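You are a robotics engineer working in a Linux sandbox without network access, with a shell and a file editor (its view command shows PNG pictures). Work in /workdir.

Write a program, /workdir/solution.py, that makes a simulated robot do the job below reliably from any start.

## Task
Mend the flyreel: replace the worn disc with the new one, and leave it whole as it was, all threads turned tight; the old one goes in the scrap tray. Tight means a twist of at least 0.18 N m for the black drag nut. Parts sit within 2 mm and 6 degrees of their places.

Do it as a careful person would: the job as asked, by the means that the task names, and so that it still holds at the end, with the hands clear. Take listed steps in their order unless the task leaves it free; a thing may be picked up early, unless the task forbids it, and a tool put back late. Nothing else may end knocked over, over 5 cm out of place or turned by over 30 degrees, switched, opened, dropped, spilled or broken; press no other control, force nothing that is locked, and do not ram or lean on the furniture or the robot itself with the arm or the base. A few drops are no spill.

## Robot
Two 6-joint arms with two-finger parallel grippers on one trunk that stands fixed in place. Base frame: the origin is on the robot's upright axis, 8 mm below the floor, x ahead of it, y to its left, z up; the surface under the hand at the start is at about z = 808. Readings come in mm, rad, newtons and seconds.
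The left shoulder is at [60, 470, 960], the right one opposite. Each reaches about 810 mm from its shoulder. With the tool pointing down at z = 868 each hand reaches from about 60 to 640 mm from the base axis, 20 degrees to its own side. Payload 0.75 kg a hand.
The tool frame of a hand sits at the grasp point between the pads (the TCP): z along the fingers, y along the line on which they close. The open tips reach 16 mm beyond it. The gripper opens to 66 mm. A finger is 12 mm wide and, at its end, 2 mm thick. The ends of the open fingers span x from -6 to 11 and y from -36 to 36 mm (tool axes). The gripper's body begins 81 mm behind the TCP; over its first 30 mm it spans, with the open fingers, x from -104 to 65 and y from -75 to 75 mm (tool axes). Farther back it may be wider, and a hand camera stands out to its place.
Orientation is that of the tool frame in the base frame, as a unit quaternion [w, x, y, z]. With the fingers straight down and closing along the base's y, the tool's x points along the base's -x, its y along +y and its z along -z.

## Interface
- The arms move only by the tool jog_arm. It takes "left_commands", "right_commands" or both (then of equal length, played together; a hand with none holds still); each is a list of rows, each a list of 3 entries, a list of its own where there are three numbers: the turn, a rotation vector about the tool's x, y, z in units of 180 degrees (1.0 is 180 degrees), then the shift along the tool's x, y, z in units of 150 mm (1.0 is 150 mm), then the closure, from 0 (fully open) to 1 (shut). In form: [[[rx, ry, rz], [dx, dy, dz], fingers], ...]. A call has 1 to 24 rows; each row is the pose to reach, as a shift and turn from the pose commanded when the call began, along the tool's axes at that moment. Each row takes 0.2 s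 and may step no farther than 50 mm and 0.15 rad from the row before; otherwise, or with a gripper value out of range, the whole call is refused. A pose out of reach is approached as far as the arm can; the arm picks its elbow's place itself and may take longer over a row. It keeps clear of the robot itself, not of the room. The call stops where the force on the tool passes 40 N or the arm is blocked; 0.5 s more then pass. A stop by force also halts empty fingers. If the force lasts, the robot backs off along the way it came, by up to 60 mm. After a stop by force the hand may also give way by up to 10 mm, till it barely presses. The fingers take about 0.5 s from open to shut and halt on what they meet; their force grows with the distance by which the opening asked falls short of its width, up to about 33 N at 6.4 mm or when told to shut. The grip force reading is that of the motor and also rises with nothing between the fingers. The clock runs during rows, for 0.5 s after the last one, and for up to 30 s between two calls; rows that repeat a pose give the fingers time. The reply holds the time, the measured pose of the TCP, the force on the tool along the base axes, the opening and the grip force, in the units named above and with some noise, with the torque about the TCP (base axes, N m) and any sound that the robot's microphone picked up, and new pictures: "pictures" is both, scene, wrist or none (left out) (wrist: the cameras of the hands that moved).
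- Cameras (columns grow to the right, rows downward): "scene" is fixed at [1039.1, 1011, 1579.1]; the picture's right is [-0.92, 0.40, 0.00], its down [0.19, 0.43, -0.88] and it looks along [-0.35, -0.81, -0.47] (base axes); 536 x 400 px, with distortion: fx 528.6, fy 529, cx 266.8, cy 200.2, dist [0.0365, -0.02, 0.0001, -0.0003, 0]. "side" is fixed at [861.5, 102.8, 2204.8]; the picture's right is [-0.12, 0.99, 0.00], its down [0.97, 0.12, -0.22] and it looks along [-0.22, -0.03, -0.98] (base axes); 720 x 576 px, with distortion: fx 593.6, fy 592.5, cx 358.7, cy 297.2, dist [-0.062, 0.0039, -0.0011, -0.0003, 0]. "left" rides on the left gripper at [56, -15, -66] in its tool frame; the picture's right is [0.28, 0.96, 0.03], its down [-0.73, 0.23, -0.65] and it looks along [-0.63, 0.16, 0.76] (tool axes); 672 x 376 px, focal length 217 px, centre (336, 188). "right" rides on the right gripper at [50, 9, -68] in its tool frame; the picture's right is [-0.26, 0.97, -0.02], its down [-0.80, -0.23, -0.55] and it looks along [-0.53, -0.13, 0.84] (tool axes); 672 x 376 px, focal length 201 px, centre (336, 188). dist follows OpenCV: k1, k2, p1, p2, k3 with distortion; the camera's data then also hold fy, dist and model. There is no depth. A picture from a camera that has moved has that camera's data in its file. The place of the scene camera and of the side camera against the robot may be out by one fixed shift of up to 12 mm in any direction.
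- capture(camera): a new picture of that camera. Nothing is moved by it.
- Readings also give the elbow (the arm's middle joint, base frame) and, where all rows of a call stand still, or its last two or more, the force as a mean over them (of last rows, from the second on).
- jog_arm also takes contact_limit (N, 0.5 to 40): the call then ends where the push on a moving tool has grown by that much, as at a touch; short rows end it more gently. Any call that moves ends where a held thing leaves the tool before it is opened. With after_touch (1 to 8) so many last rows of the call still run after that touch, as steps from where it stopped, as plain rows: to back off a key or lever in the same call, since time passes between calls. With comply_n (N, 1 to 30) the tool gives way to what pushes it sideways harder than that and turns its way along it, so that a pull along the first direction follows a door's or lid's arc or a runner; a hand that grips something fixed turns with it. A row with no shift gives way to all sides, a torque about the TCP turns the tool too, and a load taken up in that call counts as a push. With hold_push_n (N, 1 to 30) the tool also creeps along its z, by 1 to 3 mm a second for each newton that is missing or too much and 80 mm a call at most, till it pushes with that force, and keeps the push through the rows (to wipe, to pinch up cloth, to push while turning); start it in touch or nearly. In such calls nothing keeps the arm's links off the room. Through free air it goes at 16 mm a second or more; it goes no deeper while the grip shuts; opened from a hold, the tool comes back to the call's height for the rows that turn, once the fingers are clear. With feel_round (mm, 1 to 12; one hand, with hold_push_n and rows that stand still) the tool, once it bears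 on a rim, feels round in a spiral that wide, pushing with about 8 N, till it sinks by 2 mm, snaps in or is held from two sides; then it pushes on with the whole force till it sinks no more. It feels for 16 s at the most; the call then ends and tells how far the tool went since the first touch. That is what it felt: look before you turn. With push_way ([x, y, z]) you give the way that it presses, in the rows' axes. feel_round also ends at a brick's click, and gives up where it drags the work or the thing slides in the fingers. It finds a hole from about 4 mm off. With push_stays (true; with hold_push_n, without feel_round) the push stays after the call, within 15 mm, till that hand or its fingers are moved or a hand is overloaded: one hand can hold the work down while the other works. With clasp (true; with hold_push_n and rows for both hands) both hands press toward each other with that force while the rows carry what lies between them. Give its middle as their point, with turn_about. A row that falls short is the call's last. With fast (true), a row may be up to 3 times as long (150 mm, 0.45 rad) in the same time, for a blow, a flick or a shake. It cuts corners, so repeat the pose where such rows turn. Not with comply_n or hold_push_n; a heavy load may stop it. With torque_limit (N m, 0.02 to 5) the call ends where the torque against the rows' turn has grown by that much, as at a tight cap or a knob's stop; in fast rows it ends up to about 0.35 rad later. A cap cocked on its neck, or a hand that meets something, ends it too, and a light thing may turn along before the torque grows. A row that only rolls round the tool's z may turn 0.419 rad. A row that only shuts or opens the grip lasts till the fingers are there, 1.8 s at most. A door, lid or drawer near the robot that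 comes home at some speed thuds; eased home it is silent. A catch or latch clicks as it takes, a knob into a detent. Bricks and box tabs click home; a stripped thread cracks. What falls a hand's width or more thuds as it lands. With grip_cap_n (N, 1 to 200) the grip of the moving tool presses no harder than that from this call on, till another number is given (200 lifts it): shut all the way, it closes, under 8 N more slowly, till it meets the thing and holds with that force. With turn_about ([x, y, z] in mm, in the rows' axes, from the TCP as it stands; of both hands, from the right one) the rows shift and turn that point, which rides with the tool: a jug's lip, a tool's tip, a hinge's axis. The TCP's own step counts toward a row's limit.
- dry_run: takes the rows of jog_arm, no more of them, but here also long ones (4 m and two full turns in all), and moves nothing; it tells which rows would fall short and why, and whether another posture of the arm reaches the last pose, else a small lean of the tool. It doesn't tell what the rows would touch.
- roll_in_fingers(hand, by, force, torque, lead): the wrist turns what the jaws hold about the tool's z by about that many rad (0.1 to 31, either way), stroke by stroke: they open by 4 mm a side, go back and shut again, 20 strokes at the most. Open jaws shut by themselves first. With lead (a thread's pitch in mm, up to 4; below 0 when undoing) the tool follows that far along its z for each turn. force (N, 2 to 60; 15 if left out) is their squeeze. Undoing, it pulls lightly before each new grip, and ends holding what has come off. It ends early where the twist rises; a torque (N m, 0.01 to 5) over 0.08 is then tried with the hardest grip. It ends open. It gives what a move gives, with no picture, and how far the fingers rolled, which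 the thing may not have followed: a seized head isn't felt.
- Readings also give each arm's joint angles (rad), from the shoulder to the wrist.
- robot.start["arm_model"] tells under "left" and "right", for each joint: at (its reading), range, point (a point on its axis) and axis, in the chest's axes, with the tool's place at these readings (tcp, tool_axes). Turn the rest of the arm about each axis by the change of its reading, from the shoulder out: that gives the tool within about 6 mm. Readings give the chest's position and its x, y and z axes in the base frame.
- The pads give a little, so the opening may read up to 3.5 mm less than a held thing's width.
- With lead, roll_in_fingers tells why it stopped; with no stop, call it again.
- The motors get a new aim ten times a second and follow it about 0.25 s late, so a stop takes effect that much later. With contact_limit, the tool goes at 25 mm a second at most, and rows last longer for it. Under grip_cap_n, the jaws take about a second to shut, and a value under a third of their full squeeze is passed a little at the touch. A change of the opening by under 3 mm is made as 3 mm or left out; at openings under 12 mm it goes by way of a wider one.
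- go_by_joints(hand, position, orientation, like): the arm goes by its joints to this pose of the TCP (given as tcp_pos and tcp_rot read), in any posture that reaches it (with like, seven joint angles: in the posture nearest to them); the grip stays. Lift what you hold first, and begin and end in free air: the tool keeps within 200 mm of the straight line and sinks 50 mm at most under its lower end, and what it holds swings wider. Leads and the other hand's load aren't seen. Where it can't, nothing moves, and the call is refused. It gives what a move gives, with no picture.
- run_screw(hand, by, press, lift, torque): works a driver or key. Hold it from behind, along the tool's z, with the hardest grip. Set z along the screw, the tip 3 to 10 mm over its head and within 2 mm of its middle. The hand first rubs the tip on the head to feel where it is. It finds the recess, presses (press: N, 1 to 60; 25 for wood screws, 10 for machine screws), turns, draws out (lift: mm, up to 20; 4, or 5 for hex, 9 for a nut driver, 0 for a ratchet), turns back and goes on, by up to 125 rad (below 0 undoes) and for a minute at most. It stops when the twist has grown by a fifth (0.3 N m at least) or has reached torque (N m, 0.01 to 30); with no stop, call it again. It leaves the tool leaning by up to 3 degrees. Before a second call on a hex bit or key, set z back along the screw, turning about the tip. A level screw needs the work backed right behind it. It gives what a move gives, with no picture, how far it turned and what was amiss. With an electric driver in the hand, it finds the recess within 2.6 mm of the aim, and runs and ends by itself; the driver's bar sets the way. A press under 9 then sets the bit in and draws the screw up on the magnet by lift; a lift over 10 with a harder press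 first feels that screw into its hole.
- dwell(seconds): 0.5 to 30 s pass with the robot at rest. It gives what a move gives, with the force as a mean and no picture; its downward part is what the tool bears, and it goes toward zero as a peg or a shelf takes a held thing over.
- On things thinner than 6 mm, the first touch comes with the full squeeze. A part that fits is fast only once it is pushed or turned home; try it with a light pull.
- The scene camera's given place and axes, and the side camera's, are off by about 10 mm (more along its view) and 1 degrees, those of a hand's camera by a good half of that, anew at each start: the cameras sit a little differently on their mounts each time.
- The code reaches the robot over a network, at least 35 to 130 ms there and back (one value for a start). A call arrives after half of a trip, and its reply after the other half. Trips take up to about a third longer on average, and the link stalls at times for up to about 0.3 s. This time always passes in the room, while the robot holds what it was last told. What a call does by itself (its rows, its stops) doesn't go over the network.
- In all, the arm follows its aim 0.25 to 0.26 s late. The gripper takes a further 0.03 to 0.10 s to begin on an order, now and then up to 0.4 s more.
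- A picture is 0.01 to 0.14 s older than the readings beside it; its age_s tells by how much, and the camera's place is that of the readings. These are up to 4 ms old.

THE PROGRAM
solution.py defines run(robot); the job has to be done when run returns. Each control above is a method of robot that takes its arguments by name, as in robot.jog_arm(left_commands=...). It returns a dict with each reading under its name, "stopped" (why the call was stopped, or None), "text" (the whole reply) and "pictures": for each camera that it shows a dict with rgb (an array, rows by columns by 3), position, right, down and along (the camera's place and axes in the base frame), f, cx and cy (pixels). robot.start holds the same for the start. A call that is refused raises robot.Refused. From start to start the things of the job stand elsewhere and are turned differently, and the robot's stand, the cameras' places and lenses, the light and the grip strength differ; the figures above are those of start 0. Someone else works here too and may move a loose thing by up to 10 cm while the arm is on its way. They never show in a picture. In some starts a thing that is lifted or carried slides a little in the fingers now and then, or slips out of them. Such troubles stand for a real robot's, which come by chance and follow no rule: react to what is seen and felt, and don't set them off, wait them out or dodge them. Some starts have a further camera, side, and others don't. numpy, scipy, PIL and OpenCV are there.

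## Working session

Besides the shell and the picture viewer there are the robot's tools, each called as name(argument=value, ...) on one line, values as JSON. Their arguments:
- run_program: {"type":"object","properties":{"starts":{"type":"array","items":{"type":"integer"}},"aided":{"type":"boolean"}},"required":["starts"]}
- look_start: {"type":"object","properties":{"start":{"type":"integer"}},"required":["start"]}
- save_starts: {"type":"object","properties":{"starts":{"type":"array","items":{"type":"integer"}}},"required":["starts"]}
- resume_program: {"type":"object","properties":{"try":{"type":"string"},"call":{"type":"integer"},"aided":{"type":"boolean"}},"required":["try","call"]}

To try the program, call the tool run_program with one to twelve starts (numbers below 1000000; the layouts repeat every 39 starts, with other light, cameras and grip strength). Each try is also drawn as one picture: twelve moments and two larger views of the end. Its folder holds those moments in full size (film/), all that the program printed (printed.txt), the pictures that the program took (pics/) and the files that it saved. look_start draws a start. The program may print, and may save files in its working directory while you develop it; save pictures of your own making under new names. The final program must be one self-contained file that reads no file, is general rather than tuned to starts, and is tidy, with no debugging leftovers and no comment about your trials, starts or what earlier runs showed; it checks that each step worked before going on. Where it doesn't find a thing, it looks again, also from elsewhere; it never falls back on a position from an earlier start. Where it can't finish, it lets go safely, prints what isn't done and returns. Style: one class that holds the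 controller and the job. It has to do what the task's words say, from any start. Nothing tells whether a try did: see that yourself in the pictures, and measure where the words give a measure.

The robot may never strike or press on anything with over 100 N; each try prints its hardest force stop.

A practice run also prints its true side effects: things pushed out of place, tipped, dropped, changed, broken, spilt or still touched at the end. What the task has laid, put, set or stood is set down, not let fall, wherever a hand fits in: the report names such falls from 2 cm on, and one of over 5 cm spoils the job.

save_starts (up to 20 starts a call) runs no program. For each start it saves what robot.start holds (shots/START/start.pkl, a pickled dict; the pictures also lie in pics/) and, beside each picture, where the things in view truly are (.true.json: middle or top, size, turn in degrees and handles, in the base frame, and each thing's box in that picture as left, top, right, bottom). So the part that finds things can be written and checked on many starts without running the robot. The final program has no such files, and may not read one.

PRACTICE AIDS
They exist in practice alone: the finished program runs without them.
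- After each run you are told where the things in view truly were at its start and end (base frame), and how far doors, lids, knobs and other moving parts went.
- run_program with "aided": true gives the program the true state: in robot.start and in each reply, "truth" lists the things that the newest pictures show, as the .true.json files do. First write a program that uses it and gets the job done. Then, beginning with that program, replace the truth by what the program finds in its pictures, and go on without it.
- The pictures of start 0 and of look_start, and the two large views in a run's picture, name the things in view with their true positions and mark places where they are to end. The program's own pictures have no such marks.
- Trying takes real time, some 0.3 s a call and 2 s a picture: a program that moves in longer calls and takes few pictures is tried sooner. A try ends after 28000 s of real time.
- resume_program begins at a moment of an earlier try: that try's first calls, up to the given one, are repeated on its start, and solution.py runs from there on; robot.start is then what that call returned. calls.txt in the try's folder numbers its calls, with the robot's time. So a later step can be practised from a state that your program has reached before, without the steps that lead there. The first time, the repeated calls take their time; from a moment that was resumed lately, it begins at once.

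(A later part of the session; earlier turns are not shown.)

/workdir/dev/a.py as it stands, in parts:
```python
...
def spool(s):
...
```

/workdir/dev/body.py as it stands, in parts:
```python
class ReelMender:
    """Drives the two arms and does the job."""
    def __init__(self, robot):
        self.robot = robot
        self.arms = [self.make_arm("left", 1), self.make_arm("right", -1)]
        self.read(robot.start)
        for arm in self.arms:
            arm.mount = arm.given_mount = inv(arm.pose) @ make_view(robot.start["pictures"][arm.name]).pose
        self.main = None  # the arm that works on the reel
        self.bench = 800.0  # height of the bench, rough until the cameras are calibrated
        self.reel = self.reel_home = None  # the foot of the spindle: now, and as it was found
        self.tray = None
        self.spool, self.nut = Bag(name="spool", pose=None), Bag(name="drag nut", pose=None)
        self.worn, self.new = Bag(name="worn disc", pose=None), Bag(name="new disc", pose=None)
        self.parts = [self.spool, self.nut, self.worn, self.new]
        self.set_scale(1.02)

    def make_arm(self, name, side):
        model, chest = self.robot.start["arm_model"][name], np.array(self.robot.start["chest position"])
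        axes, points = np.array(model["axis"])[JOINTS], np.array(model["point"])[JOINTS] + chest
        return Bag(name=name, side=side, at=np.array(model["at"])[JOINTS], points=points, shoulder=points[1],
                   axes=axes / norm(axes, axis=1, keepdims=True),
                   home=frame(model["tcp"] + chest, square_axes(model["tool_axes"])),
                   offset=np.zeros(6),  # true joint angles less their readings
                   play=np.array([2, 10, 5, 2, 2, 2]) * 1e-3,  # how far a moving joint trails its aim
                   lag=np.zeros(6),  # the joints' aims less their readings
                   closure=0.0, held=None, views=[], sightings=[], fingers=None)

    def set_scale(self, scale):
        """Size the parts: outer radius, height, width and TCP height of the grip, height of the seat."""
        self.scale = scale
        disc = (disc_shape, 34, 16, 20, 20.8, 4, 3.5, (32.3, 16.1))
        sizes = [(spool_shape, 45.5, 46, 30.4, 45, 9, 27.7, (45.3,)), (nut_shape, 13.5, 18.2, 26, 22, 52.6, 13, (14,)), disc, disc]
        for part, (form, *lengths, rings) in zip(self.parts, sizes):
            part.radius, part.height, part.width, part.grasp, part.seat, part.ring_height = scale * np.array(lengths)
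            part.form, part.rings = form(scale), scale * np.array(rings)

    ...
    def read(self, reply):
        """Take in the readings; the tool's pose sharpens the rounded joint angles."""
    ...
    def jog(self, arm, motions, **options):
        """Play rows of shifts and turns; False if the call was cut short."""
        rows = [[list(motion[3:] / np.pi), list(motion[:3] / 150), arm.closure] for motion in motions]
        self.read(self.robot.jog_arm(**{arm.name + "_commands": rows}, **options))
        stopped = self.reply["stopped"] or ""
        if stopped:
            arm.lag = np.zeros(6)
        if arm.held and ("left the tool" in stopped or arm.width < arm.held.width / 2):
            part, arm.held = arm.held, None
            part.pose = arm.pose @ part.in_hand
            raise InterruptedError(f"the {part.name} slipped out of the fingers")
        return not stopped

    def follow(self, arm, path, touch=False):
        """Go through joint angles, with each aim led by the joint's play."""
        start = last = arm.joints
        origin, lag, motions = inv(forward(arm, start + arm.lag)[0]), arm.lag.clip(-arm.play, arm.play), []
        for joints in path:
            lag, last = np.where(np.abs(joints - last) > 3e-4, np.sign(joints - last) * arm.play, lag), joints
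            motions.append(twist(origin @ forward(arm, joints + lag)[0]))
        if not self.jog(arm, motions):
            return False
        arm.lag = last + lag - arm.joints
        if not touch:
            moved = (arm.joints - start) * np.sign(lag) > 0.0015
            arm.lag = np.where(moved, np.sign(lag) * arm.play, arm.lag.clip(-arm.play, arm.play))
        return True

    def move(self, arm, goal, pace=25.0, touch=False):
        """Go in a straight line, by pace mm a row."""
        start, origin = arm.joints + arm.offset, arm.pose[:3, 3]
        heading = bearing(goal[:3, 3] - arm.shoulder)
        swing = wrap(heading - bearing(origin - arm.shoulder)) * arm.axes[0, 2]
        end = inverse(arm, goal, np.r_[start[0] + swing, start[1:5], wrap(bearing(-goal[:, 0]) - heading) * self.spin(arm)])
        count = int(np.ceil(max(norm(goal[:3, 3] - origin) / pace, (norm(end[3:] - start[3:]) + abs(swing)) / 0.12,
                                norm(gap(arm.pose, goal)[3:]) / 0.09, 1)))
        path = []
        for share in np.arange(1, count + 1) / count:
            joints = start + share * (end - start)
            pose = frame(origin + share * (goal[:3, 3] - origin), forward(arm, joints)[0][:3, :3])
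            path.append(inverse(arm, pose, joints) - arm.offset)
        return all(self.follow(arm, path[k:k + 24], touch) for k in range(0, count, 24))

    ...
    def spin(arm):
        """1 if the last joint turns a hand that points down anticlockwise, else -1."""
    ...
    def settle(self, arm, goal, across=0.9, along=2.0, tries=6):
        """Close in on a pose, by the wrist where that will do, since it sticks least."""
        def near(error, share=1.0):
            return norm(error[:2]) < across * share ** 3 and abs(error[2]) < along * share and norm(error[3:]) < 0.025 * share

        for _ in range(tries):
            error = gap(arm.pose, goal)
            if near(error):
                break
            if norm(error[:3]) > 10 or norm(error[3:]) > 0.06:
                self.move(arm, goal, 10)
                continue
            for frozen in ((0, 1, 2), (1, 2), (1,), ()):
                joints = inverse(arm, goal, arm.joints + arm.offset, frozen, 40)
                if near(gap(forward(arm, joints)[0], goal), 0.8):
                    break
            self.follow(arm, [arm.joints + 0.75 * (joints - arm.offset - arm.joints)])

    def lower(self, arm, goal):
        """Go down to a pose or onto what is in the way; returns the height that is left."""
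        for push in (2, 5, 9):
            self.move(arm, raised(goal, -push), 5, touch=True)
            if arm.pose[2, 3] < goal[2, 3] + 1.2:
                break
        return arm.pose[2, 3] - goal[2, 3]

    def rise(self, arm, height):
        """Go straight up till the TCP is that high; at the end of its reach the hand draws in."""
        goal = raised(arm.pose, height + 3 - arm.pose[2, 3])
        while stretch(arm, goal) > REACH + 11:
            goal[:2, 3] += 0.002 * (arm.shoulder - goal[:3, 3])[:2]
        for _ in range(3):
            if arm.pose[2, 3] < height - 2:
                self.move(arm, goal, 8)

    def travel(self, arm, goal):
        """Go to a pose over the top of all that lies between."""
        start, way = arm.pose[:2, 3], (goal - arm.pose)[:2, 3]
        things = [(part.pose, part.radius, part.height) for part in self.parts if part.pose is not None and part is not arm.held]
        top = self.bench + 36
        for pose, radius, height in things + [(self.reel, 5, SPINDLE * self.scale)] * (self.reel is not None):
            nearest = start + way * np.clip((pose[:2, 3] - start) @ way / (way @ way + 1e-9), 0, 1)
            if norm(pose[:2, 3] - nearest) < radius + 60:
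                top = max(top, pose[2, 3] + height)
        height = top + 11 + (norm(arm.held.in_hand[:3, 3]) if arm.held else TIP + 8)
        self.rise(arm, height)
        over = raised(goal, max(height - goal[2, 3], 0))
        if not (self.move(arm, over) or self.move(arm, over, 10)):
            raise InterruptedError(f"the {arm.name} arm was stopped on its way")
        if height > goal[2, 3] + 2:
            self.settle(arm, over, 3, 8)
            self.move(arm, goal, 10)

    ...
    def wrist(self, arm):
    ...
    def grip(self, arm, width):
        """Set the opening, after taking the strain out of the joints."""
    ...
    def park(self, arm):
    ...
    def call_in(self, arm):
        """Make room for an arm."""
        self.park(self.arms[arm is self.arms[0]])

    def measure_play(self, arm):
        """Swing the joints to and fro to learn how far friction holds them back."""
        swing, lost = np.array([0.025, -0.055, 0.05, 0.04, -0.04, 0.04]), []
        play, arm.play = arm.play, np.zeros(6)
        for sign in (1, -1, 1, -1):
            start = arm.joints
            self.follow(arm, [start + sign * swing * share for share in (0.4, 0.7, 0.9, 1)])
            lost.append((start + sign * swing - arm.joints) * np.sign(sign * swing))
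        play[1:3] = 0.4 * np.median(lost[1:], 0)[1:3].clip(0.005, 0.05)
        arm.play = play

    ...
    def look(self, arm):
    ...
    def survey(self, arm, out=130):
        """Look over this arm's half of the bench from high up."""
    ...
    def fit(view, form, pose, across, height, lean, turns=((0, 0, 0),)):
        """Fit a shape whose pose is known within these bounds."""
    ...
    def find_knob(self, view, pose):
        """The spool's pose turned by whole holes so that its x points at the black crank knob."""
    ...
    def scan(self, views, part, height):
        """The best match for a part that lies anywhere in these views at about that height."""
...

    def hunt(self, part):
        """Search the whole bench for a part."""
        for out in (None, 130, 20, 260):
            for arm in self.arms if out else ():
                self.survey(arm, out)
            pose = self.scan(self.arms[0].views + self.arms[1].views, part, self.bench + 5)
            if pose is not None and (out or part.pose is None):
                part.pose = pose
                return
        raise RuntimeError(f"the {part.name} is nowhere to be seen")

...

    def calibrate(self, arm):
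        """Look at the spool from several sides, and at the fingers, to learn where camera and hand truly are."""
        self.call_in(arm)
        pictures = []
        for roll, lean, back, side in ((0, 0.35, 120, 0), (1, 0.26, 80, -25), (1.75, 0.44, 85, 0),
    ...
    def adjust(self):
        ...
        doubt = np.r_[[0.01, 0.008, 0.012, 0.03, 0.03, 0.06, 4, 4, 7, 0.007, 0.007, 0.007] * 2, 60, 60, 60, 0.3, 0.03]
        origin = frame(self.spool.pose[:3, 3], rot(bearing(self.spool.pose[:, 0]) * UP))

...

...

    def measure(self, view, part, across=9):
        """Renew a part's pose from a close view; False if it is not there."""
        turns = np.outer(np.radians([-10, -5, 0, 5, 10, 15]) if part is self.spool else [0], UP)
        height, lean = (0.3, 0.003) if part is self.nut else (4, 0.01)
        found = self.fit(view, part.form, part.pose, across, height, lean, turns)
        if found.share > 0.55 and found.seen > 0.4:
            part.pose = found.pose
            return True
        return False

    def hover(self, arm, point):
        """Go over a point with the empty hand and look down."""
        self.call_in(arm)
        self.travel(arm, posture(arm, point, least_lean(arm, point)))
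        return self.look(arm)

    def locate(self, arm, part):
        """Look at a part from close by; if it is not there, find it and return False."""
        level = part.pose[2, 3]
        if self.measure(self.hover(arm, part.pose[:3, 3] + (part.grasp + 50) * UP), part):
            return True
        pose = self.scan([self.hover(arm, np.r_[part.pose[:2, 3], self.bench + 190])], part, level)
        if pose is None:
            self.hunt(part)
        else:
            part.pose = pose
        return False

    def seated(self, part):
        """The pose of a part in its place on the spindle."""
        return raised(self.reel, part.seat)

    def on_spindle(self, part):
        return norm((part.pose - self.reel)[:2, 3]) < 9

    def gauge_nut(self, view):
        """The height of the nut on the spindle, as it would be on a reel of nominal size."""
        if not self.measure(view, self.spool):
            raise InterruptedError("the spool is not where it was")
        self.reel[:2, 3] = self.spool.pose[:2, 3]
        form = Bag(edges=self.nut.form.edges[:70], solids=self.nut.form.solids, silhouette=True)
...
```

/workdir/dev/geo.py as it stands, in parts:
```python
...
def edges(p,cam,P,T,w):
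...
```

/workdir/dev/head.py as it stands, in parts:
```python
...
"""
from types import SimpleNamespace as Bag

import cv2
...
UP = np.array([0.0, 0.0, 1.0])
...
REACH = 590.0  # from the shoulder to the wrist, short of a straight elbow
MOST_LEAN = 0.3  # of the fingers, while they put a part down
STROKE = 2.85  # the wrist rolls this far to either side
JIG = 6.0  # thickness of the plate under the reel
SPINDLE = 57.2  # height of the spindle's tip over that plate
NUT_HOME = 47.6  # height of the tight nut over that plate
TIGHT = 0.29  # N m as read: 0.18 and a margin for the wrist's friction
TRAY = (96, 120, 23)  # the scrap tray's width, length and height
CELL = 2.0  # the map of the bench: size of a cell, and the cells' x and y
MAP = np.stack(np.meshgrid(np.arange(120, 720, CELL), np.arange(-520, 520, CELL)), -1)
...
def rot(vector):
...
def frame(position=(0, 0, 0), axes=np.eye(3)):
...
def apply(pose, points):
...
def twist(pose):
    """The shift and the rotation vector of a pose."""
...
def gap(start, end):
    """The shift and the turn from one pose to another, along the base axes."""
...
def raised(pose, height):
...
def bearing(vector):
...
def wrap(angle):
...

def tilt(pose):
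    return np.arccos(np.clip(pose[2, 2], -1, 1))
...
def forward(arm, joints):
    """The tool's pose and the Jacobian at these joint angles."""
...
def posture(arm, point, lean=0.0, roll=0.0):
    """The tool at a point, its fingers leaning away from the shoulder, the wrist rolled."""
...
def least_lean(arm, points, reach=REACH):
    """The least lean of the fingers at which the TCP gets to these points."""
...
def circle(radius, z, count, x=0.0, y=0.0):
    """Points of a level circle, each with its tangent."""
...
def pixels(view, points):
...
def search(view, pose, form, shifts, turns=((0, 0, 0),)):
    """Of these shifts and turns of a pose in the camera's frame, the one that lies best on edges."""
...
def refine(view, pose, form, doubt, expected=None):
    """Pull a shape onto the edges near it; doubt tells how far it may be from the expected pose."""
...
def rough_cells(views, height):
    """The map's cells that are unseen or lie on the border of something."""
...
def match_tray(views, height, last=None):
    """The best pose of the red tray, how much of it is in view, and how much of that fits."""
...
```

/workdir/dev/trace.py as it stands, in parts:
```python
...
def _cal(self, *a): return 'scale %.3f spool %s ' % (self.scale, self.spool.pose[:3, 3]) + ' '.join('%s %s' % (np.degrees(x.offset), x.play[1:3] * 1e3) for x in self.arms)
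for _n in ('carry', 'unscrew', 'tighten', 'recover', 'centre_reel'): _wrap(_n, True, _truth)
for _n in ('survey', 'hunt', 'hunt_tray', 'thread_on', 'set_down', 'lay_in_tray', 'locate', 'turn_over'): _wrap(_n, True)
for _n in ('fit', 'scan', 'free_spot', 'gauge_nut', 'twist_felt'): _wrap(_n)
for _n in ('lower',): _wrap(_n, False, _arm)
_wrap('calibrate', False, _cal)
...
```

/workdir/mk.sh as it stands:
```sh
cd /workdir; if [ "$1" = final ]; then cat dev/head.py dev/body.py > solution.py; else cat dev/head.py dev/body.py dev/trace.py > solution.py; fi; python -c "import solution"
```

```bash
cd /workdir && python - <<'E'
h=open('dev/head.py').read()
h=h.replace('''from types import SimpleNamespace as Bag
''','''from itertools import permutations
from types import SimpleNamespace as Bag
''')
h=h.replace("MOST_LEAN = 0.3  # of the fingers, while they put a part down","MOST_LEAN = 0.33  # of the fingers, while they carry a part")
open('dev/head.py','w').write(h)
b=open('dev/body.py').read()
def rep(a,c):
    global b
    assert b.count(a)==1,(b.count(a),a)
    b=b.replace(a,c)
def cut(a,z,c):
    global b
    i=b.index(a); j=b.index(z,i) if z else len(b)
    b=b[:i]+c+b[j:]
rep('''        self.main = None  # the arm that works on the reel
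        self.bench = 800.0  # height of the bench, rough until the cameras are calibrated
        self.reel = self.reel_home = None  # the foot of the spindle: now, and as it was found
        self.tray = None
        self.spool, self.nut = Bag(name="spool", pose=None), Bag(name="drag nut", pose=None)
        self.worn, self.new = Bag(name="worn disc", pose=None), Bag(name="new disc", pose=None)
        self.parts = [self.spool, self.nut, self.worn, self.new]
''','''        self.main = self.busy = self.arms[0]  # the arm nearer to the reel, and the arm at work
        self.bench = 800.0  # height of the bench, rough until the cameras are calibrated
        self.home = None  # the foot of the spindle as it was found, with x toward the crank knob
        self.tray = None
        self.parts = [Bag(name=name, pose=None, fallen=False) for name in ("reel", "spool", "drag nut", "worn disc", "new disc")]
        self.reel, self.spool, self.nut, self.worn, self.new = self.parts
''')
rep("play=np.array([2, 10, 5, 2, 2, 2]) * 1e-3","play=np.array([3, 14, 8, 2, 2, 2]) * 1e-3")
rep('''        sizes = [(spool_shape, 45.5, 46, 30.4, 45, 9, 27.7, (45.3,)), (nut_shape, 13.5, 18.2, 26, 22, 52.6, 13, (14,)), disc, disc]
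''','''        sizes = [(housing_shape, 49, SPINDLE, 7, 30, 0, 11, (49,)), (spool_shape, 45.5, 46, 30.4, 45, 9, 27.7, (45.3,)),
                 (nut_shape, 13.5, 18.2, 26, 22, 52.3, 13, (14,)), disc, disc]
''')
rep('''            part.pose = arm.pose @ part.in_hand
            raise InterruptedError(f"the {part.name} slipped''','''            part.pose, part.fallen = self.resting(part, arm.pose @ part.in_hand), True
            raise InterruptedError(f"the {part.name} slipped''')
cut('    def follow(self','    def move(self','''    def follow(self, arm, path, touch=False, lead=1.0):
        """Go through joint angles, with each aim led by that share of the joint's play."""
        start = last = arm.joints
        origin, lag, motions = inv(forward(arm, start + arm.lag)[0]), arm.lag.clip(-arm.play, arm.play), []
        for joints in path:
            way, last = np.sign(joints - last) * (np.abs(joints - last) > 3e-4), joints
            lag = np.where(way, way * np.maximum(way * lag, lead * arm.play), lag)
            motions.append(twist(origin @ forward(arm, joints + lag)[0]))
        if not self.jog(arm, motions):
            return False
        arm.lag = last + lag - arm.joints
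        if not touch:
            moved = (arm.joints - start) * np.sign(lag) > 0.0015
            arm.lag = np.where(moved, np.sign(lag) * arm.play, arm.lag.clip(-arm.play, arm.play))
        return True

''')
rep("self.follow(arm, [arm.joints + 0.75 * (joints - arm.offset - arm.joints)])","self.follow(arm, [arm.joints + 0.75 * (joints - arm.offset - arm.joints)], lead=0.5)")
rep("play[1:3] = 0.4 * np.median(lost[1:], 0)[1:3].clip(0.005, 0.05)","play[1:3] = 0.54 * np.median(lost[1:], 0)[1:3].clip(0.005, 0.05)")
cut('    def lower(self','    def rise(self','''    def lower(self, arm, goal, push=2):
        """Go down to a pose or onto what is in the way; returns the height that is left."""
        for more in (0, 3, 6):
            self.move(arm, raised(goal, -push - more), 5, touch=True)
            if arm.pose[2, 3] < goal[2, 3] + 1.2:
                break
        return arm.pose[2, 3] - goal[2, 3]

''')
cut('        things = [(part.pose, part.radius','        height = top + 11','''        top = self.bench + 36
        for part in self.parts:
            if part.pose is not None and part is not arm.held:
                nearest = start + way * np.clip((part.pose[:2, 3] - start) @ way / (way @ way + 1e-9), 0, 1)
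                if norm(part.pose[:2, 3] - nearest) < part.radius + 55:
                    top = max(top, part.pose[2, 3] + part.height)
''')
rep('''        self.park(self.arms[arm is self.arms[0]])
''','''        self.park(self.arms[arm is self.arms[0]])
        self.busy = arm
''')
cut('    def hunt(self','    def calibrate(self','''    def surveys(self):
        """The last views of the bench, then new ones from other places."""
        for out in (None, 130, 20, 260):
            for arm in self.arms if out else ():
                self.survey(arm, out)
            yield self.arms[0].views + self.arms[1].views

    def hunt(self, part):
        """Search the whole bench for a part."""
        for count, views in enumerate(self.surveys()):
            pose = self.scan(views, part, self.bench + 5 * (part is not self.nut)) if count or part.pose is None else None
            if pose is not None:
                part.pose = pose
                return
        raise RuntimeError(f"the {part.name} is nowhere to be seen")

    def hunt_tray(self):
        for count, views in enumerate(self.surveys()):
            found = match_tray(views, self.bench)
            if found.share > 0.6 and found.seen > 0.5 and (count or self.tray is None):
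                self.tray = found.pose
                return
        raise RuntimeError("the scrap tray is nowhere to be seen")

''')
cut('    def measure(self',None,'''    def measure(self, view, part, across=9):
        """Renew a part's pose from a close view; False if it is not there."""
        turns = np.outer(np.radians([-10, -5, 0, 5, 10, 15]) if part is self.spool else [0], UP)
        height, lean = (0.3, 0.003) if part is self.nut else (4, 0.015)
        found = self.fit(view, part.form, upright(part.pose), across, height, lean, turns)
        if found.share > 0.5 and found.seen > 0.4:
            part.pose = found.pose
            return True
        return False

    def hover(self, arm, point):
        """Go over a point with the empty hand and look down."""
        self.call_in(arm)
        self.travel(arm, posture(arm, point, least_lean(arm, point)))
        if arm.closure:
            self.grip(arm, 66)
        return self.look(arm)

    def look_around(self, arm, place):
        """Views to all sides from over a place."""
        point, views = np.r_[place[:2], self.bench + 160], []
        self.travel(arm, posture(arm, point, least_lean(arm, point)))
        for roll in (2, -2, 0):
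            self.roll(arm, roll - self.wrist(arm))
            views.append(self.look(arm))
        return views

    def locate(self, arm, part):
        """Look at a part from close by; if it is not there, find it and return False."""
        view = self.hover(arm, part.pose[:3, 3] + (part.grasp + 50) * UP)
        if self.measure(view, part):
            if part is self.spool:
                part.pose = self.find_knob(view, part.pose)
            return True
        pose = self.scan(self.look_around(arm, part.pose[:3, 3]), part, self.bench)
        if pose is None:
            self.hunt(part)
        else:
            part.pose = pose
        return False

    def sight_reel(self, view):
        """Renew the reel's pose, by the spool if that covers it."""
        covered = self.on_spindle(self.spool)
        if not self.measure(view, self.spool if covered else self.reel):
            raise InterruptedError("the reel is not where it was")
        if covered:
            self.reel.pose = self.spool.pose @ frame(-self.spool.seat * UP)

    def gauge_nut(self, view):
        """The height of the nut on the spindle, as it would be on a reel of nominal size; NaN if it is not on it."""
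        self.sight_reel(view)
        form = Bag(edges=self.nut.form.edges[:70], solids=self.nut.form.solids, silhouette=True)
        middle = inv(view.pose) @ self.reel.pose @ frame(51 * self.scale * UP)
        found = refine(view, search(view, middle, form, np.outer(np.arange(-5, 7, 0.5), UP)), form, [0.02, 0.02, 3, 1e-3, 1e-3, 1e-3])
        if found.share < 0.45:
            return np.nan
        self.nut.pose = view.pose @ found.pose
        return (inv(self.reel.pose) @ self.nut.pose)[2, 3] / self.scale

    def on_spindle(self, part):
        return norm((part.pose - self.reel.pose)[:2, 3]) < 9

    def in_tray(self, places, margin):
        return (np.abs((places - self.tray[:2, 3]) @ self.tray[:2, :2]) < np.array(TRAY[:2]) / 2 + margin).all(-1)

    def resting(self, part, pose):
        """Where a part comes to rest if it is let go at this pose."""
        if norm((pose - self.reel.pose)[:2, 3]) < 9:
            return frame(apply(self.reel.pose, part.seat * UP), upright(pose)[:3, :3])
        return frame([*pose[:2, 3], self.bench + 4 * self.in_tray(pose[:2, 3], 0)], upright(pose)[:3, :3])

    def place_of(self, part):
        """Where a part has been put: on the "reel", in the "tray", on the "bench", or None of these."""
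        if part.fallen:
            return None
        if self.on_spindle(part):
            return "reel" if (part.pose - self.home)[2, 3] < part.seat + 4 else None
        if self.in_tray(part.pose[:2, 3], part.radius):
            return "tray" if self.in_tray(part.pose[:2, 3], -25) else None
        return "bench" if norm((part.pose - self.home)[:2, 3]) > self.reel.radius + part.radius else None

    # ------------------------------------------------------------ planning

    def lean_for(self, arm, part, places):
        """The lean that lets an arm lift a part clear at these places."""
        height = self.home[2, 3] + SPINDLE * self.scale + 12 + part.grasp
        return least_lean(arm, np.insert(places, 2, height, -1), REACH + 10 * (part is self.nut))

    def carriers(self, part, target):
        """The arm that takes a part to its target, or the two that pass it on by way of the bench."""
        ends = np.array([part.pose[:2, 3], {"tray": self.tray, "reel": self.home, "bench": part.pose}[target][:2, 3]])
        leans = np.array([self.lean_for(arm, part, ends) + 1e-4 * norm(ends - arm.shoulder[:2], axis=1) - 0.06 for arm in self.arms])
        if leans.max(1).min() < MOST_LEAN or leans[:, 0].argmin() == leans[:, 1].argmin():
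            return [self.arms[leans.max(1).argmin()]]
        return [self.arms[k] for k in leans.argmin(0)]

    def free_spot(self, part, arms):
        """A place on the bare bench that these arms reach, and that leaves room for the parts still to come."""
        rough = rough_cells(self.arms[0].views + self.arms[1].views, self.bench) | self.in_tray(MAP, 6)
        room = CELL * cv2.distanceTransform((~rough).astype(np.uint8), cv2.DIST_L2, 5) + 3
        away = norm(MAP - self.home[:2, 3], axis=2)
        _, areas = cv2.connectedComponents((room > 22).astype(np.uint8))
        room *= np.isin(areas, areas[(away < 140) & (areas > 0)]) & (away > 95)
        wants = [(part, arms)]
        for other, target in zip(self.parts, ("reel", "bench", "bench", "tray", "reel")):
            if other is not part:
                room = np.minimum(room, norm(MAP - other.pose[:2, 3], axis=2) - max(other.radius, 25))
                needed = self.carriers(other, target)
                if len(needed) == 2 or target == "bench" and self.on_spindle(other):
                    wants.append((other, needed))
        best = Bag(merit=-np.inf)
        for order in permutations(wants):
            left, total = room, 0
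            for other, needed in order:
                spare = left - max(other.radius, 28)
                merit = np.interp(spare, [-50, 2, 16], [-5000, 0, 120]) - away
                for arm in needed:
                    merit -= np.interp(self.lean_for(arm, other, MAP), [0, 0.2, MOST_LEAN, 1], [0, 40, 130, 5000])
                    merit -= 10 * np.maximum(280 - norm(MAP - arm.shoulder[:2], axis=2), 0)
                cell = np.unravel_index(merit.argmax(), merit.shape)
                left, total = np.minimum(left, norm(MAP - MAP[cell], axis=2) - max(other.radius, 25)), total + merit[cell]
                if other is part:
                    place, clear = np.r_[MAP[cell], self.bench], spare[cell]
            if total > best.merit:
                best = Bag(merit=total, place=place, clear=clear)
        if best.clear < -5:
            raise InterruptedError(f"there is no room on the bench for the {part.name}")
        return best.place

    # ------------------------------------------------------------ handling

    def grasp(self, arm, part, lean, roll=0.0):
        """From over a part, take it between the fingers."""
        self.grip(arm, part.width + 14)
        goal = posture(arm, apply(part.pose, (part.grasp + 6 * lean) * UP), lean, roll)
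        self.move(arm, raised(goal, 20), 12)
        self.settle(arm, raised(goal, 20), 1.5, 4)
        view = self.look(arm)
        if not (self.gauge_nut(view) > 0 if part is self.nut and self.on_spindle(part) else self.measure(view, part, 4)):
            raise InterruptedError(f"the {part.name} is no longer under the hand")
        goal[:3, 3] = apply(part.pose, (part.grasp + 6 * lean) * UP)
        goal[:2, 3] -= 9 * goal[:2, 2]
        self.move(arm, goal, 6)
        self.settle(arm, goal, 1.2, 1.6, 4)
        self.shut_on(arm, part)
        pose = inv(arm.pose) @ part.pose
        pose[1, 3] = 0
        part.pose = arm.pose @ pose
        self.measure(self.look(arm), part, 3)
        arm.held, part.in_hand, part.fallen = part, inv(arm.pose) @ part.pose, False
        part.heading = bearing(part.pose[:, 0]) - bearing(part.pose[:3, 3] - arm.shoulder)

    def shut_on(self, arm, part):
        self.grip(arm, 0)
        if abs(arm.width - part.width + 0.8) > 2.4:
            self.grip(arm, max(arm.width, part.width) + 14)
            raise InterruptedError(f"the fingers missed the {part.name}")

    def check_hold(self, arm):
        """See how the held part sits in the fingers by now; returns the view, with the part masked."""
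        part, view = arm.held, self.look(arm)
        height, lean = (0.4, 0.005) if part is self.nut else (2, 0.02)
        found = self.fit(view, part.form, arm.pose @ part.in_hand, 1, height, lean)
        if found.share < 0.75:
            slid = self.fit(view, part.form, arm.pose @ part.in_hand, 7, 8, 0.1, np.outer(np.arange(-4, 5) * 0.08, part.in_hand[1, :3]))
            found = slid if slid.share > found.share + 0.1 else found
        if found.share < 0.45:
            raise InterruptedError(f"the {part.name} has slid in the fingers")
        part.in_hand = inv(arm.pose) @ found.pose
        return view

    def holding_at(self, arm, place):
        """The tool's pose that has the held part upright at a place."""
        yaw = bearing(place - arm.shoulder) + arm.held.heading
        return frame(place, rot(yaw * UP)) @ inv(arm.held.in_hand)

    def release(self, arm):
        part = arm.held
        part.pose = upright(arm.pose @ part.in_hand)
        self.grip(arm, part.width + 14)

    def set_down(self, arm, place):
        """Stand the held part at a place."""
        self.travel(arm, self.holding_at(arm, place + 40 * UP))
        self.check_hold(arm)
        self.settle(arm, self.holding_at(arm, place + 30 * UP), 2, 6)
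        if self.lower(arm, self.holding_at(arm, place), 5) > 6:
            raise InterruptedError(f"something is in the way under the {arm.held.name}")
        self.release(arm)

    def lay_in_tray(self, arm):
        """Set the held disc into the tray, wherever that stands by now."""
        def past_disc(views):
            for view in views:
                rim = apply(inv(arm.mount) @ arm.held.in_hand, circle(arm.held.radius + 3, 0, 24)[:, :3])
                cv2.fillConvexPoly(view.clear, pixels(view, rim).round().astype(np.int32), 0)
            return match_tray(views, self.bench, self.tray)

        for _ in range(3):
            self.travel(arm, self.holding_at(arm, self.tray[:3, 3] + 75 * UP))
            found = past_disc([self.check_hold(arm)])
            if found.share > 0.7 and found.seen > 0.08 and norm(gap(self.tray, found.pose)[:2]) < 9:
                self.tray = found.pose
                return self.set_down(arm, self.tray[:3, 3] + 4 * UP)
            found = past_disc(self.look_around(arm, self.tray[:3, 3]))
            if found.share > 0.6 and found.seen > 0.3:
                self.tray = found.pose
        raise InterruptedError("the scrap tray is not where it was")

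    def draw_off(self, arm):
        """Slide the held part up the spindle in short steps that keep the reel in the middle of its jig."""
        clear = SPINDLE * self.scale + 4
        for _ in range(10):
            height = (arm.pose @ arm.held.in_hand - self.home)[2, 3]
            if height > clear:
                break
            self.move(arm, self.holding_at(arm, self.home[:3, 3] + min(height + 11, clear + 5) * UP), 4)

    def thread_on(self, arm):
        """Slide the held part down the spindle, as far as it goes without turning."""
        part, length = arm.held, SPINDLE * self.scale
        self.travel(arm, self.holding_at(arm, apply(self.reel.pose, (length + 12) * UP)))
        for miss in [np.zeros(3)] * 2 + list(circle(2.2, 0, 6)[:, :3]):
            view = self.check_hold(arm)
            if part is self.nut:
                self.sight_reel(view)
            tip = apply(self.reel.pose, length * UP) + miss
            self.settle(arm, self.holding_at(arm, tip + 6 * UP), 0.8, 2.5)
            if part is self.nut:
                self.lower(arm, self.holding_at(arm, tip + (part.seat - length) * UP))
                if 50.5 < self.gauge_nut(self.look(arm)) < 54 and (arm.pose @ part.in_hand - self.nut.pose)[2, 3] < 2.5:
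                    return self.release(arm)
            elif self.lower(arm, self.holding_at(arm, tip - 16 * UP)) < 3:
                for height in (32, 20, part.seat):
                    left = self.lower(arm, self.holding_at(arm, self.home[:3, 3] + height * UP))
                if left < 4:
                    return self.release(arm)
            self.draw_off(arm)
        raise InterruptedError(f"the {part.name} does not go onto the spindle")

    def carry(self, part, target):
        """Take a part one leg of its way to the "bench", the "tray" or the "reel"."""
        arms = self.carriers(part, target)
        arm, target = arms[0], target if len(arms) == 1 else "bench"
        if target == "bench":
            self.survey(arm)
            goal = self.free_spot(part, arms)
        elif target == "reel":
            self.sight_reel(self.hover(arm, self.home[:3, 3] + 105 * UP))
            goal = self.home[:3, 3]
        else:
            goal = self.tray[:3, 3]
        if not self.locate(arm, part):
            return
        self.grasp(arm, part, self.lean_for(arm, part, [part.pose[:2, 3], goal[:2]]).max())
        if self.on_spindle(part):
            self.draw_off(arm)
        if target == "bench":
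            self.set_down(arm, goal)
        elif target == "reel":
            self.thread_on(arm)
        else:
            self.lay_in_tray(arm)

    def bring(self, part, target):
        """Carry a part till it is seen at its target."""
        for _ in range(8):
            if self.place_of(part) != target:
                self.carry(part, target)
            elif self.locate(self.busy, part) and self.place_of(part) == target:
                return
        raise InterruptedError(f"the {part.name} does not get to the {target}")

    def turn_spool(self):
        """Turn the crank knob back to where it was found."""
        arm = self.main
        for _ in range(3):
            if not self.locate(arm, self.spool):
                raise InterruptedError("the spool is not on the reel")
            angle = wrap(bearing(self.home[:, 0]) - bearing(self.spool.pose[:, 0]))
            if abs(angle) < 0.06:
                break
            self.grasp(arm, self.spool, least_lean(arm, apply(self.spool.pose, 65 * UP)))
            self.roll(arm, np.clip(angle, -2.5, 2.5), 0.2)
            self.release(arm)

    # ------------------------------------------------------------ the nut's thread

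    def nut_height(self, view):
        height = self.gauge_nut(view)
        if np.isnan(height):
            raise InterruptedError("the drag nut is not on the spindle")
        return height

    def reach_nut(self):
        """Bring the open fingers down round the nut on the spindle."""
        arm = self.main
        self.nut_height(self.hover(arm, self.home[:3, 3] + 105 * UP))
        self.grip(arm, self.nut.width + 14)
        place = apply(self.nut.pose, self.nut.grasp * UP)
        self.settle(arm, posture(arm, place + 20 * UP, least_lean(arm, place + 20 * UP)), 1.5, 4)
        self.settle(arm, posture(arm, place, least_lean(arm, place, REACH + 8)), 1.5, 2.5)

    def grip_nut(self, roll):
        """With the open fingers round the nut, roll the wrist back and grip anew; returns the nut's height."""
        arm = self.main
        self.roll(arm, roll - self.wrist(arm))
        height = self.nut_height(self.look(arm))
        place = np.r_[(self.nut.pose + self.home)[:2, 3] / 2, self.nut.pose[2, 3] + self.nut.grasp]
        self.settle(arm, posture(arm, place, least_lean(arm, place, REACH + 8), roll + arm.offset[5] * self.spin(arm)), 1.2, 2.2)
        self.shut_on(arm, self.nut)
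        return height

    def unscrew(self):
        """Turn the nut till it rises no more."""
        arm, heights = self.main, []
        self.reach_nut()
        for _ in range(11):
            heights.append(self.grip_nut(-STROKE))
            self.roll(arm, 2 * STROKE)
            self.grip(arm, self.nut.width + 14)
            if len(heights) > 2 and heights[-1] - heights[-3] < 1.1 and heights[-1] > 51:
                return self.roll(arm, -STROKE)
        raise InterruptedError("the drag nut does not come loose")

    def twist_felt(self):
        """The torque against tightening."""
        readings = []
        for _ in range(4):
            self.read(self.robot.dwell(seconds=0.5))
            readings.append(self.reply[self.main.name + "_ft_torque"][2])
        return np.mean(readings)

    def tighten(self):
        """Run the nut down and pull it tight."""
        arm = self.main
        self.reach_nut()
        for _ in range(12):
            height, felt = self.grip_nut(STROKE), 0
            while felt < TIGHT and self.wrist(arm) > 0.1 - STROKE:
                if felt > 0.1:
                    self.roll(arm, -np.clip(1.3 * (TIGHT - felt), 0.04, 0.2))
                elif self.roll(arm, -STROKE - self.wrist(arm), 0.35 if height > NUT_HOME + 2 else 0.12, torque_limit=0.1):
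                    break
                felt = self.twist_felt()
            self.grip(arm, self.nut.width + 14)
            if felt >= TIGHT:
                self.roll(arm, -self.wrist(arm))
                if self.nut_height(self.look(arm)) < NUT_HOME + 1.2:
                    return
                self.unscrew()
                raise InterruptedError("the drag nut went on askew")
        raise InterruptedError("the drag nut does not get tight")

    # ------------------------------------------------------------ the job

    def get_bearings(self):
        """Find the reel, calibrate both arms on it, and find the new disc and the tray."""
        self.spool.pose = None
        for arm in self.arms:
            self.survey(arm)
            arm.sightings = []
        self.hunt(self.spool)
        for arm in self.arms[::-1]:
            self.calibrate(arm)
        self.home = self.reel.pose = raised(self.spool.pose, -self.spool.seat)
        self.bench = self.home[2, 3] - JIG
        self.main = min(self.arms, key=lambda arm: norm(arm.shoulder - self.home[:3, 3]))
        self.nut.pose, self.worn.pose = raised(self.home, self.nut.seat), raised(self.home, self.worn.seat)
        self.hunt(self.new)
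        self.hunt_tray()

    def fasten(self):
        self.bring(self.nut, "reel")
        self.tighten()

    def empty_hand(self):
        """Put down whatever the working hand holds, and open it."""
        arm = self.busy
        if arm.held:
            try:
                place = self.free_spot(arm.held, [arm])
                self.travel(arm, self.holding_at(arm, place + 30 * UP))
                self.lower(arm, self.holding_at(arm, place), 5)
                self.release(arm)
            except InterruptedError as trouble:
                print(f"While putting a part aside: {trouble}")
        if arm.closure == 1 and not arm.held:
            self.grip(arm, arm.width + 14)

    def persist(self, action, *arguments):
        """Do a step; after a trouble, begin it again with an empty hand."""
        for _ in range(6):
            try:
                return action(*arguments)
            except InterruptedError as trouble:
                print(f"Trouble: {trouble}")
                self.empty_hand()
        raise RuntimeError("the same step went wrong again and again")

    def run(self):
        steps = [("find the things", self.get_bearings),
                 ("undo the drag nut", self.unscrew),
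                 ("take the drag nut off", self.bring, self.nut, "bench"),
                 ("take the spool off", self.bring, self.spool, "bench"),
                 ("put the worn disc into the scrap tray", self.bring, self.worn, "tray"),
                 ("put the new disc on", self.bring, self.new, "reel"),
                 ("put the spool back", self.bring, self.spool, "reel"),
                 ("turn the spool as it was", self.turn_spool),
                 ("put the drag nut back and tighten it", self.fasten)]
        try:
            while steps:
                self.persist(*steps[0][1:])
                steps.pop(0)
            print("The reel is mended.")
        except (RuntimeError, self.robot.Refused) as trouble:
            print(f"Given up: {trouble}. Not done: " + "; ".join(entry[0] for entry in steps))
        try:
            self.empty_hand()
            self.park(self.busy)
        except (InterruptedError, self.robot.Refused) as trouble:
            print(f"The hands are not clear: {trouble}")


def run(robot):
    ReelMender(robot).run()
''')
open('dev/body.py','w').write(b)
h=open('dev/head.py').read()
h=h.replace('''def tilt(pose):''','''def upright(pose):
    return frame(pose[:3, 3], rot(bearing(pose[:, 0]) * UP))


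def tilt(pose):''')
open('dev/head.py','w').write(h)
t=open('dev/trace.py').read()
t=t.replace("'recover', 'centre_reel')","'empty_hand', 'turn_spool')").replace("'turn_over')","'turn_over', 'look_around')").replace("for _n in ('lower',)","for _n in ('lower', 'draw_off')")
open('dev/trace.py','w').write(t)
E
sed -i 's/origin = frame(self.spool.pose\[:3, 3\], rot(bearing(self.spool.pose\[:, 0\]) \* UP))/origin = upright(self.spool.pose)/' dev/body.py; sh mk.sh
```

```text
(no output)
```

run_program(starts=[0], aided=true)

```text
start 0: the program ran to its end; ended at 226 s after 158 calls; force stops 0; side effects: none; picture: runs/024_start0/film.png
truly, at the start (base frame, mm): new disc middle [408.0, -153.0, 817.0], turned -52.0 degrees; gold fly spool middle [427.0, 38.0, 846.0], turned -2.0 degrees; black drag nut middle [427.0, 38.0, 872.0], turned -47.0 degrees; scrap tray top [395.0, 160.0, 812.0], turned -93.0 degrees; scrap tray middle [395.0, 160.0, 820.0], turned -93.0 degrees; fly reel frame middle [434.0, 38.0, 843.0], turned 178.0 degrees; pliers middle [576.0, 136.0, 816.0], turned -95.0 degrees; sponge middle [611.0, -90.0, 825.0]; reel clicker button middle [693.0, -19.0, 1028.0], slid to -0.0 (shut 0.0, open 12.0); marker pen middle [552.0, -389.0, 818.0], turned -88.0 degrees; driver battery middle [679.0, -337.0, 839.0], turned -97.0 degrees
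truly, at the end (base frame, mm): new disc middle [408.0, -153.0, 817.0], turned -52.0 degrees; gold fly spool middle [428.0, 38.0, 846.0], turned -1.0 degrees; black drag nut middle [484.0, 141.0, 817.0], turned -172.0 degrees; scrap tray top [394.0, 160.0, 812.0], turned -93.0 degrees; scrap tray middle [394.0, 160.0, 820.0], turned -93.0 degrees; marker pen middle [552.0, -389.0, 818.0], turned -88.0 degrees; power switch middle [590.0, -508.0, 899.0], turned to -0.0 degrees (shut 0.0, open 48.0); take-up switch middle [587.0, -568.0, 899.0], turned to -0.0 degrees (shut 0.0, open 48.0); cross screwdriver middle [257.0, -611.0, 683.0], turned -89.0 degrees
truly, parts that move: reel clicker button slides from 0 (shut) to 12 (open) mm: -0 at the start, -0 to -0 on the way, -0 at the end; power switch turns from 0 (shut) to 48 (open) degrees: -0 at the start, -0 to -0 on the way, -0 at the end; take-up switch turns from 0 (shut) to 48 (open) degrees: -0 at the start, -0 to -0 on the way, -0 at the end; star reel clamp turns from 0 (shut) to 90 (open) degrees: 0 at the start, 0 to 0 on the way, 0 at the end; reel spool turns from 0 (shut) to 360 (open) degrees: 0 at the start, 0 to 0 on the way, 0 at the end; wing reel clamp turns from 0 (shut) to 90 (open) degrees: 0 at the start, 0 to 0 on the way, 0 at the end; drive motor slides from 0 (shut) to 30 (open) mm: 0 at the start, 0 to 0 on the way, 0 at the end
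```

```bash
cd /workdir && grep -v "fit()" runs/024_start0/out.txt | cut -c1-170 | sed -n 6,60p
```

```text
[48] calibrate(left) -> None scale 0.996 spool [429.   36.8 823.6] [ 0.1  0.1 -0.1  0.5 -1.1 -4.7] [14.   6.7] [-0.7 -0.   0.2  1.   0.2 -0.5] [19.6 10.1]
[48 80s] hunt(new disc)
[48]  scan(.., new disc, 813.65) -> [ 398.5 -152.3  829.5] 
[48 80s] hunt_tray()
   tray share 0.98 seen 1.00 [398.  160.  808.7] tilt 0.0
[48 80s] unscrew()
[50]  gauge_nut(.) -> 48.52 
[56]   gauge_nut(.) -> 48.65 
[59]  grip_nut(-2.85) -> 48.65 at [428.9  36.8 885.4] w 25.2 F [15.4, -17.8, 4.0] lean [-0.1  0.2]
[64]   gauge_nut(.) -> 49.61 
[66]  grip_nut(-2.85) -> 49.61 at [428.3  37.4 884.8] w 25.6 F [-3.2, 3.1, -0.2] lean [-0.3  0.4]
[71]   gauge_nut(.) -> 50.41 
[75]  grip_nut(-2.85) -> 50.41 at [427.3  37.7 887.6] w 25.2 F [-11.6, 13.6, -0.3] lean [-0.5  0.6]
[80]   gauge_nut(.) -> 51.44 
[84]  grip_nut(-2.85) -> 51.44 at [429.   36.  889.6] w 25.2 F [-1.3, 2.8, 1.8] lean [ 0.1 -0. ]
[89]   gauge_nut(.) -> 52.16 
[91]  grip_nut(-2.85) -> 52.16 at [428.1  36.5 888.9] w 25.2 F [8.5, -10.6, 2.5] lean [0. 0.]
[96]   gauge_nut(.) -> nan 
[96]  grip_nut(-2.85) !!! InterruptedError('the drag nut is not on the spindle')
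      TRUE new 408,-153,817 y-52 t0; spool 426,39,846 y-1 t0; nut 426,38,876 y141 t0; frame 433,38,843 y179 t0; tray 395,160,820 y-93 t0
Trouble: the drag nut is not on the spindle
[97 159s] empty_hand()
      TRUE new 408,-153,817 y-52 t0; spool 426,39,846 y-1 t0; nut 426,38,876 y141 t0; frame 433,38,843 y179 t0; tray 395,160,820 y-93 t0
[97] empty_hand() -> None 
[98 159s] unscrew()
[104]  gauge_nut(.) -> 52.82 
[112]   gauge_nut(.) -> 52.94 
[117]  grip_nut(-2.85) -> 52.94 at [428.   37.1 892.1] w 25.6 F [-9.7, 10.9, 0.1] lean [ 0.4 -0.5]
[122]   gauge_nut(.) -> 52.44 
[125]  grip_nut(-2.85) -> 52.44 at [428.6  37.1 890.8] w 25.2 F [1.2, -0.7, 2.0] lean [ 0.7 -0.7]
[126] ## jog_arm stopped in row 7 (left hand): the held thing left the tool; the commanded pose is now the measured one []
[130]   gauge_nut(.) -> nan 
[130]  grip_nut(-2.85) !!! InterruptedError('the drag nut is not on the spindle')
      TRUE new 408,-153,817 y-52 t0; spool 434,33,854 y2 t10; nut 438,30,883 y114 t10; frame 440,34,850 y-179 t10; tray 395,160,820 y-93 t0
Trouble: the drag nut is not on the spindle
[131 203s] empty_hand()
      TRUE new 408,-153,817 y-52 t0; spool 434,33,854 y2 t10; nut 438,30,883 y115 t10; frame 440,34,850 y-179 t10; tray 395,160,820 y-93 t0
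[131] empty_hand() -> None 
[132 203s] unscrew()
[139]  gauge_nut(.) -> nan 
[139] unscrew() !!! InterruptedError('the drag nut is not on the spindle')
      TRUE new 408,-153,817 y-52 t0; spool 428,38,846 y-1 t0; nut 484,141,817 y-172 t180; frame 435,38,843 y179 t0; tray 394,160,820 y-93 t0
Trouble: the drag nut is not on the spindle
[140 216s] empty_hand()
      TRUE new 408,-153,817 y-52 t0; spool 428,38,846 y-1 t0; nut 484,141,817 y-172 t180; frame 435,38,843 y179 t0; tray 394,160,820 y-93 t0
[140] empty_hand() -> None 
[141 216s] unscrew()
[143]  gauge_nut(.) -> nan 
[143] unscrew() !!! InterruptedError('the drag nut is not on the spindle')
      TRUE new 408,-153,817 y-52 t0; spool 428,38,846 y-1 t0; nut 484,141,817 y-172 t180; frame 435,38,843 y179 t0; tray 394,160,820 y-93 t0
Trouble: the drag nut is not on the spindle
[144 217s] empty_hand()
      TRUE new 408,-153,817 y-52 t0; spool 428,38,846 y-1 t0; nut 484,141,817 y-172 t180; frame 435,38,843 y179 t0; tray 394,160,820 y-93 t0
[144] empty_hand() -> None 
[145 217s] unscrew()
```

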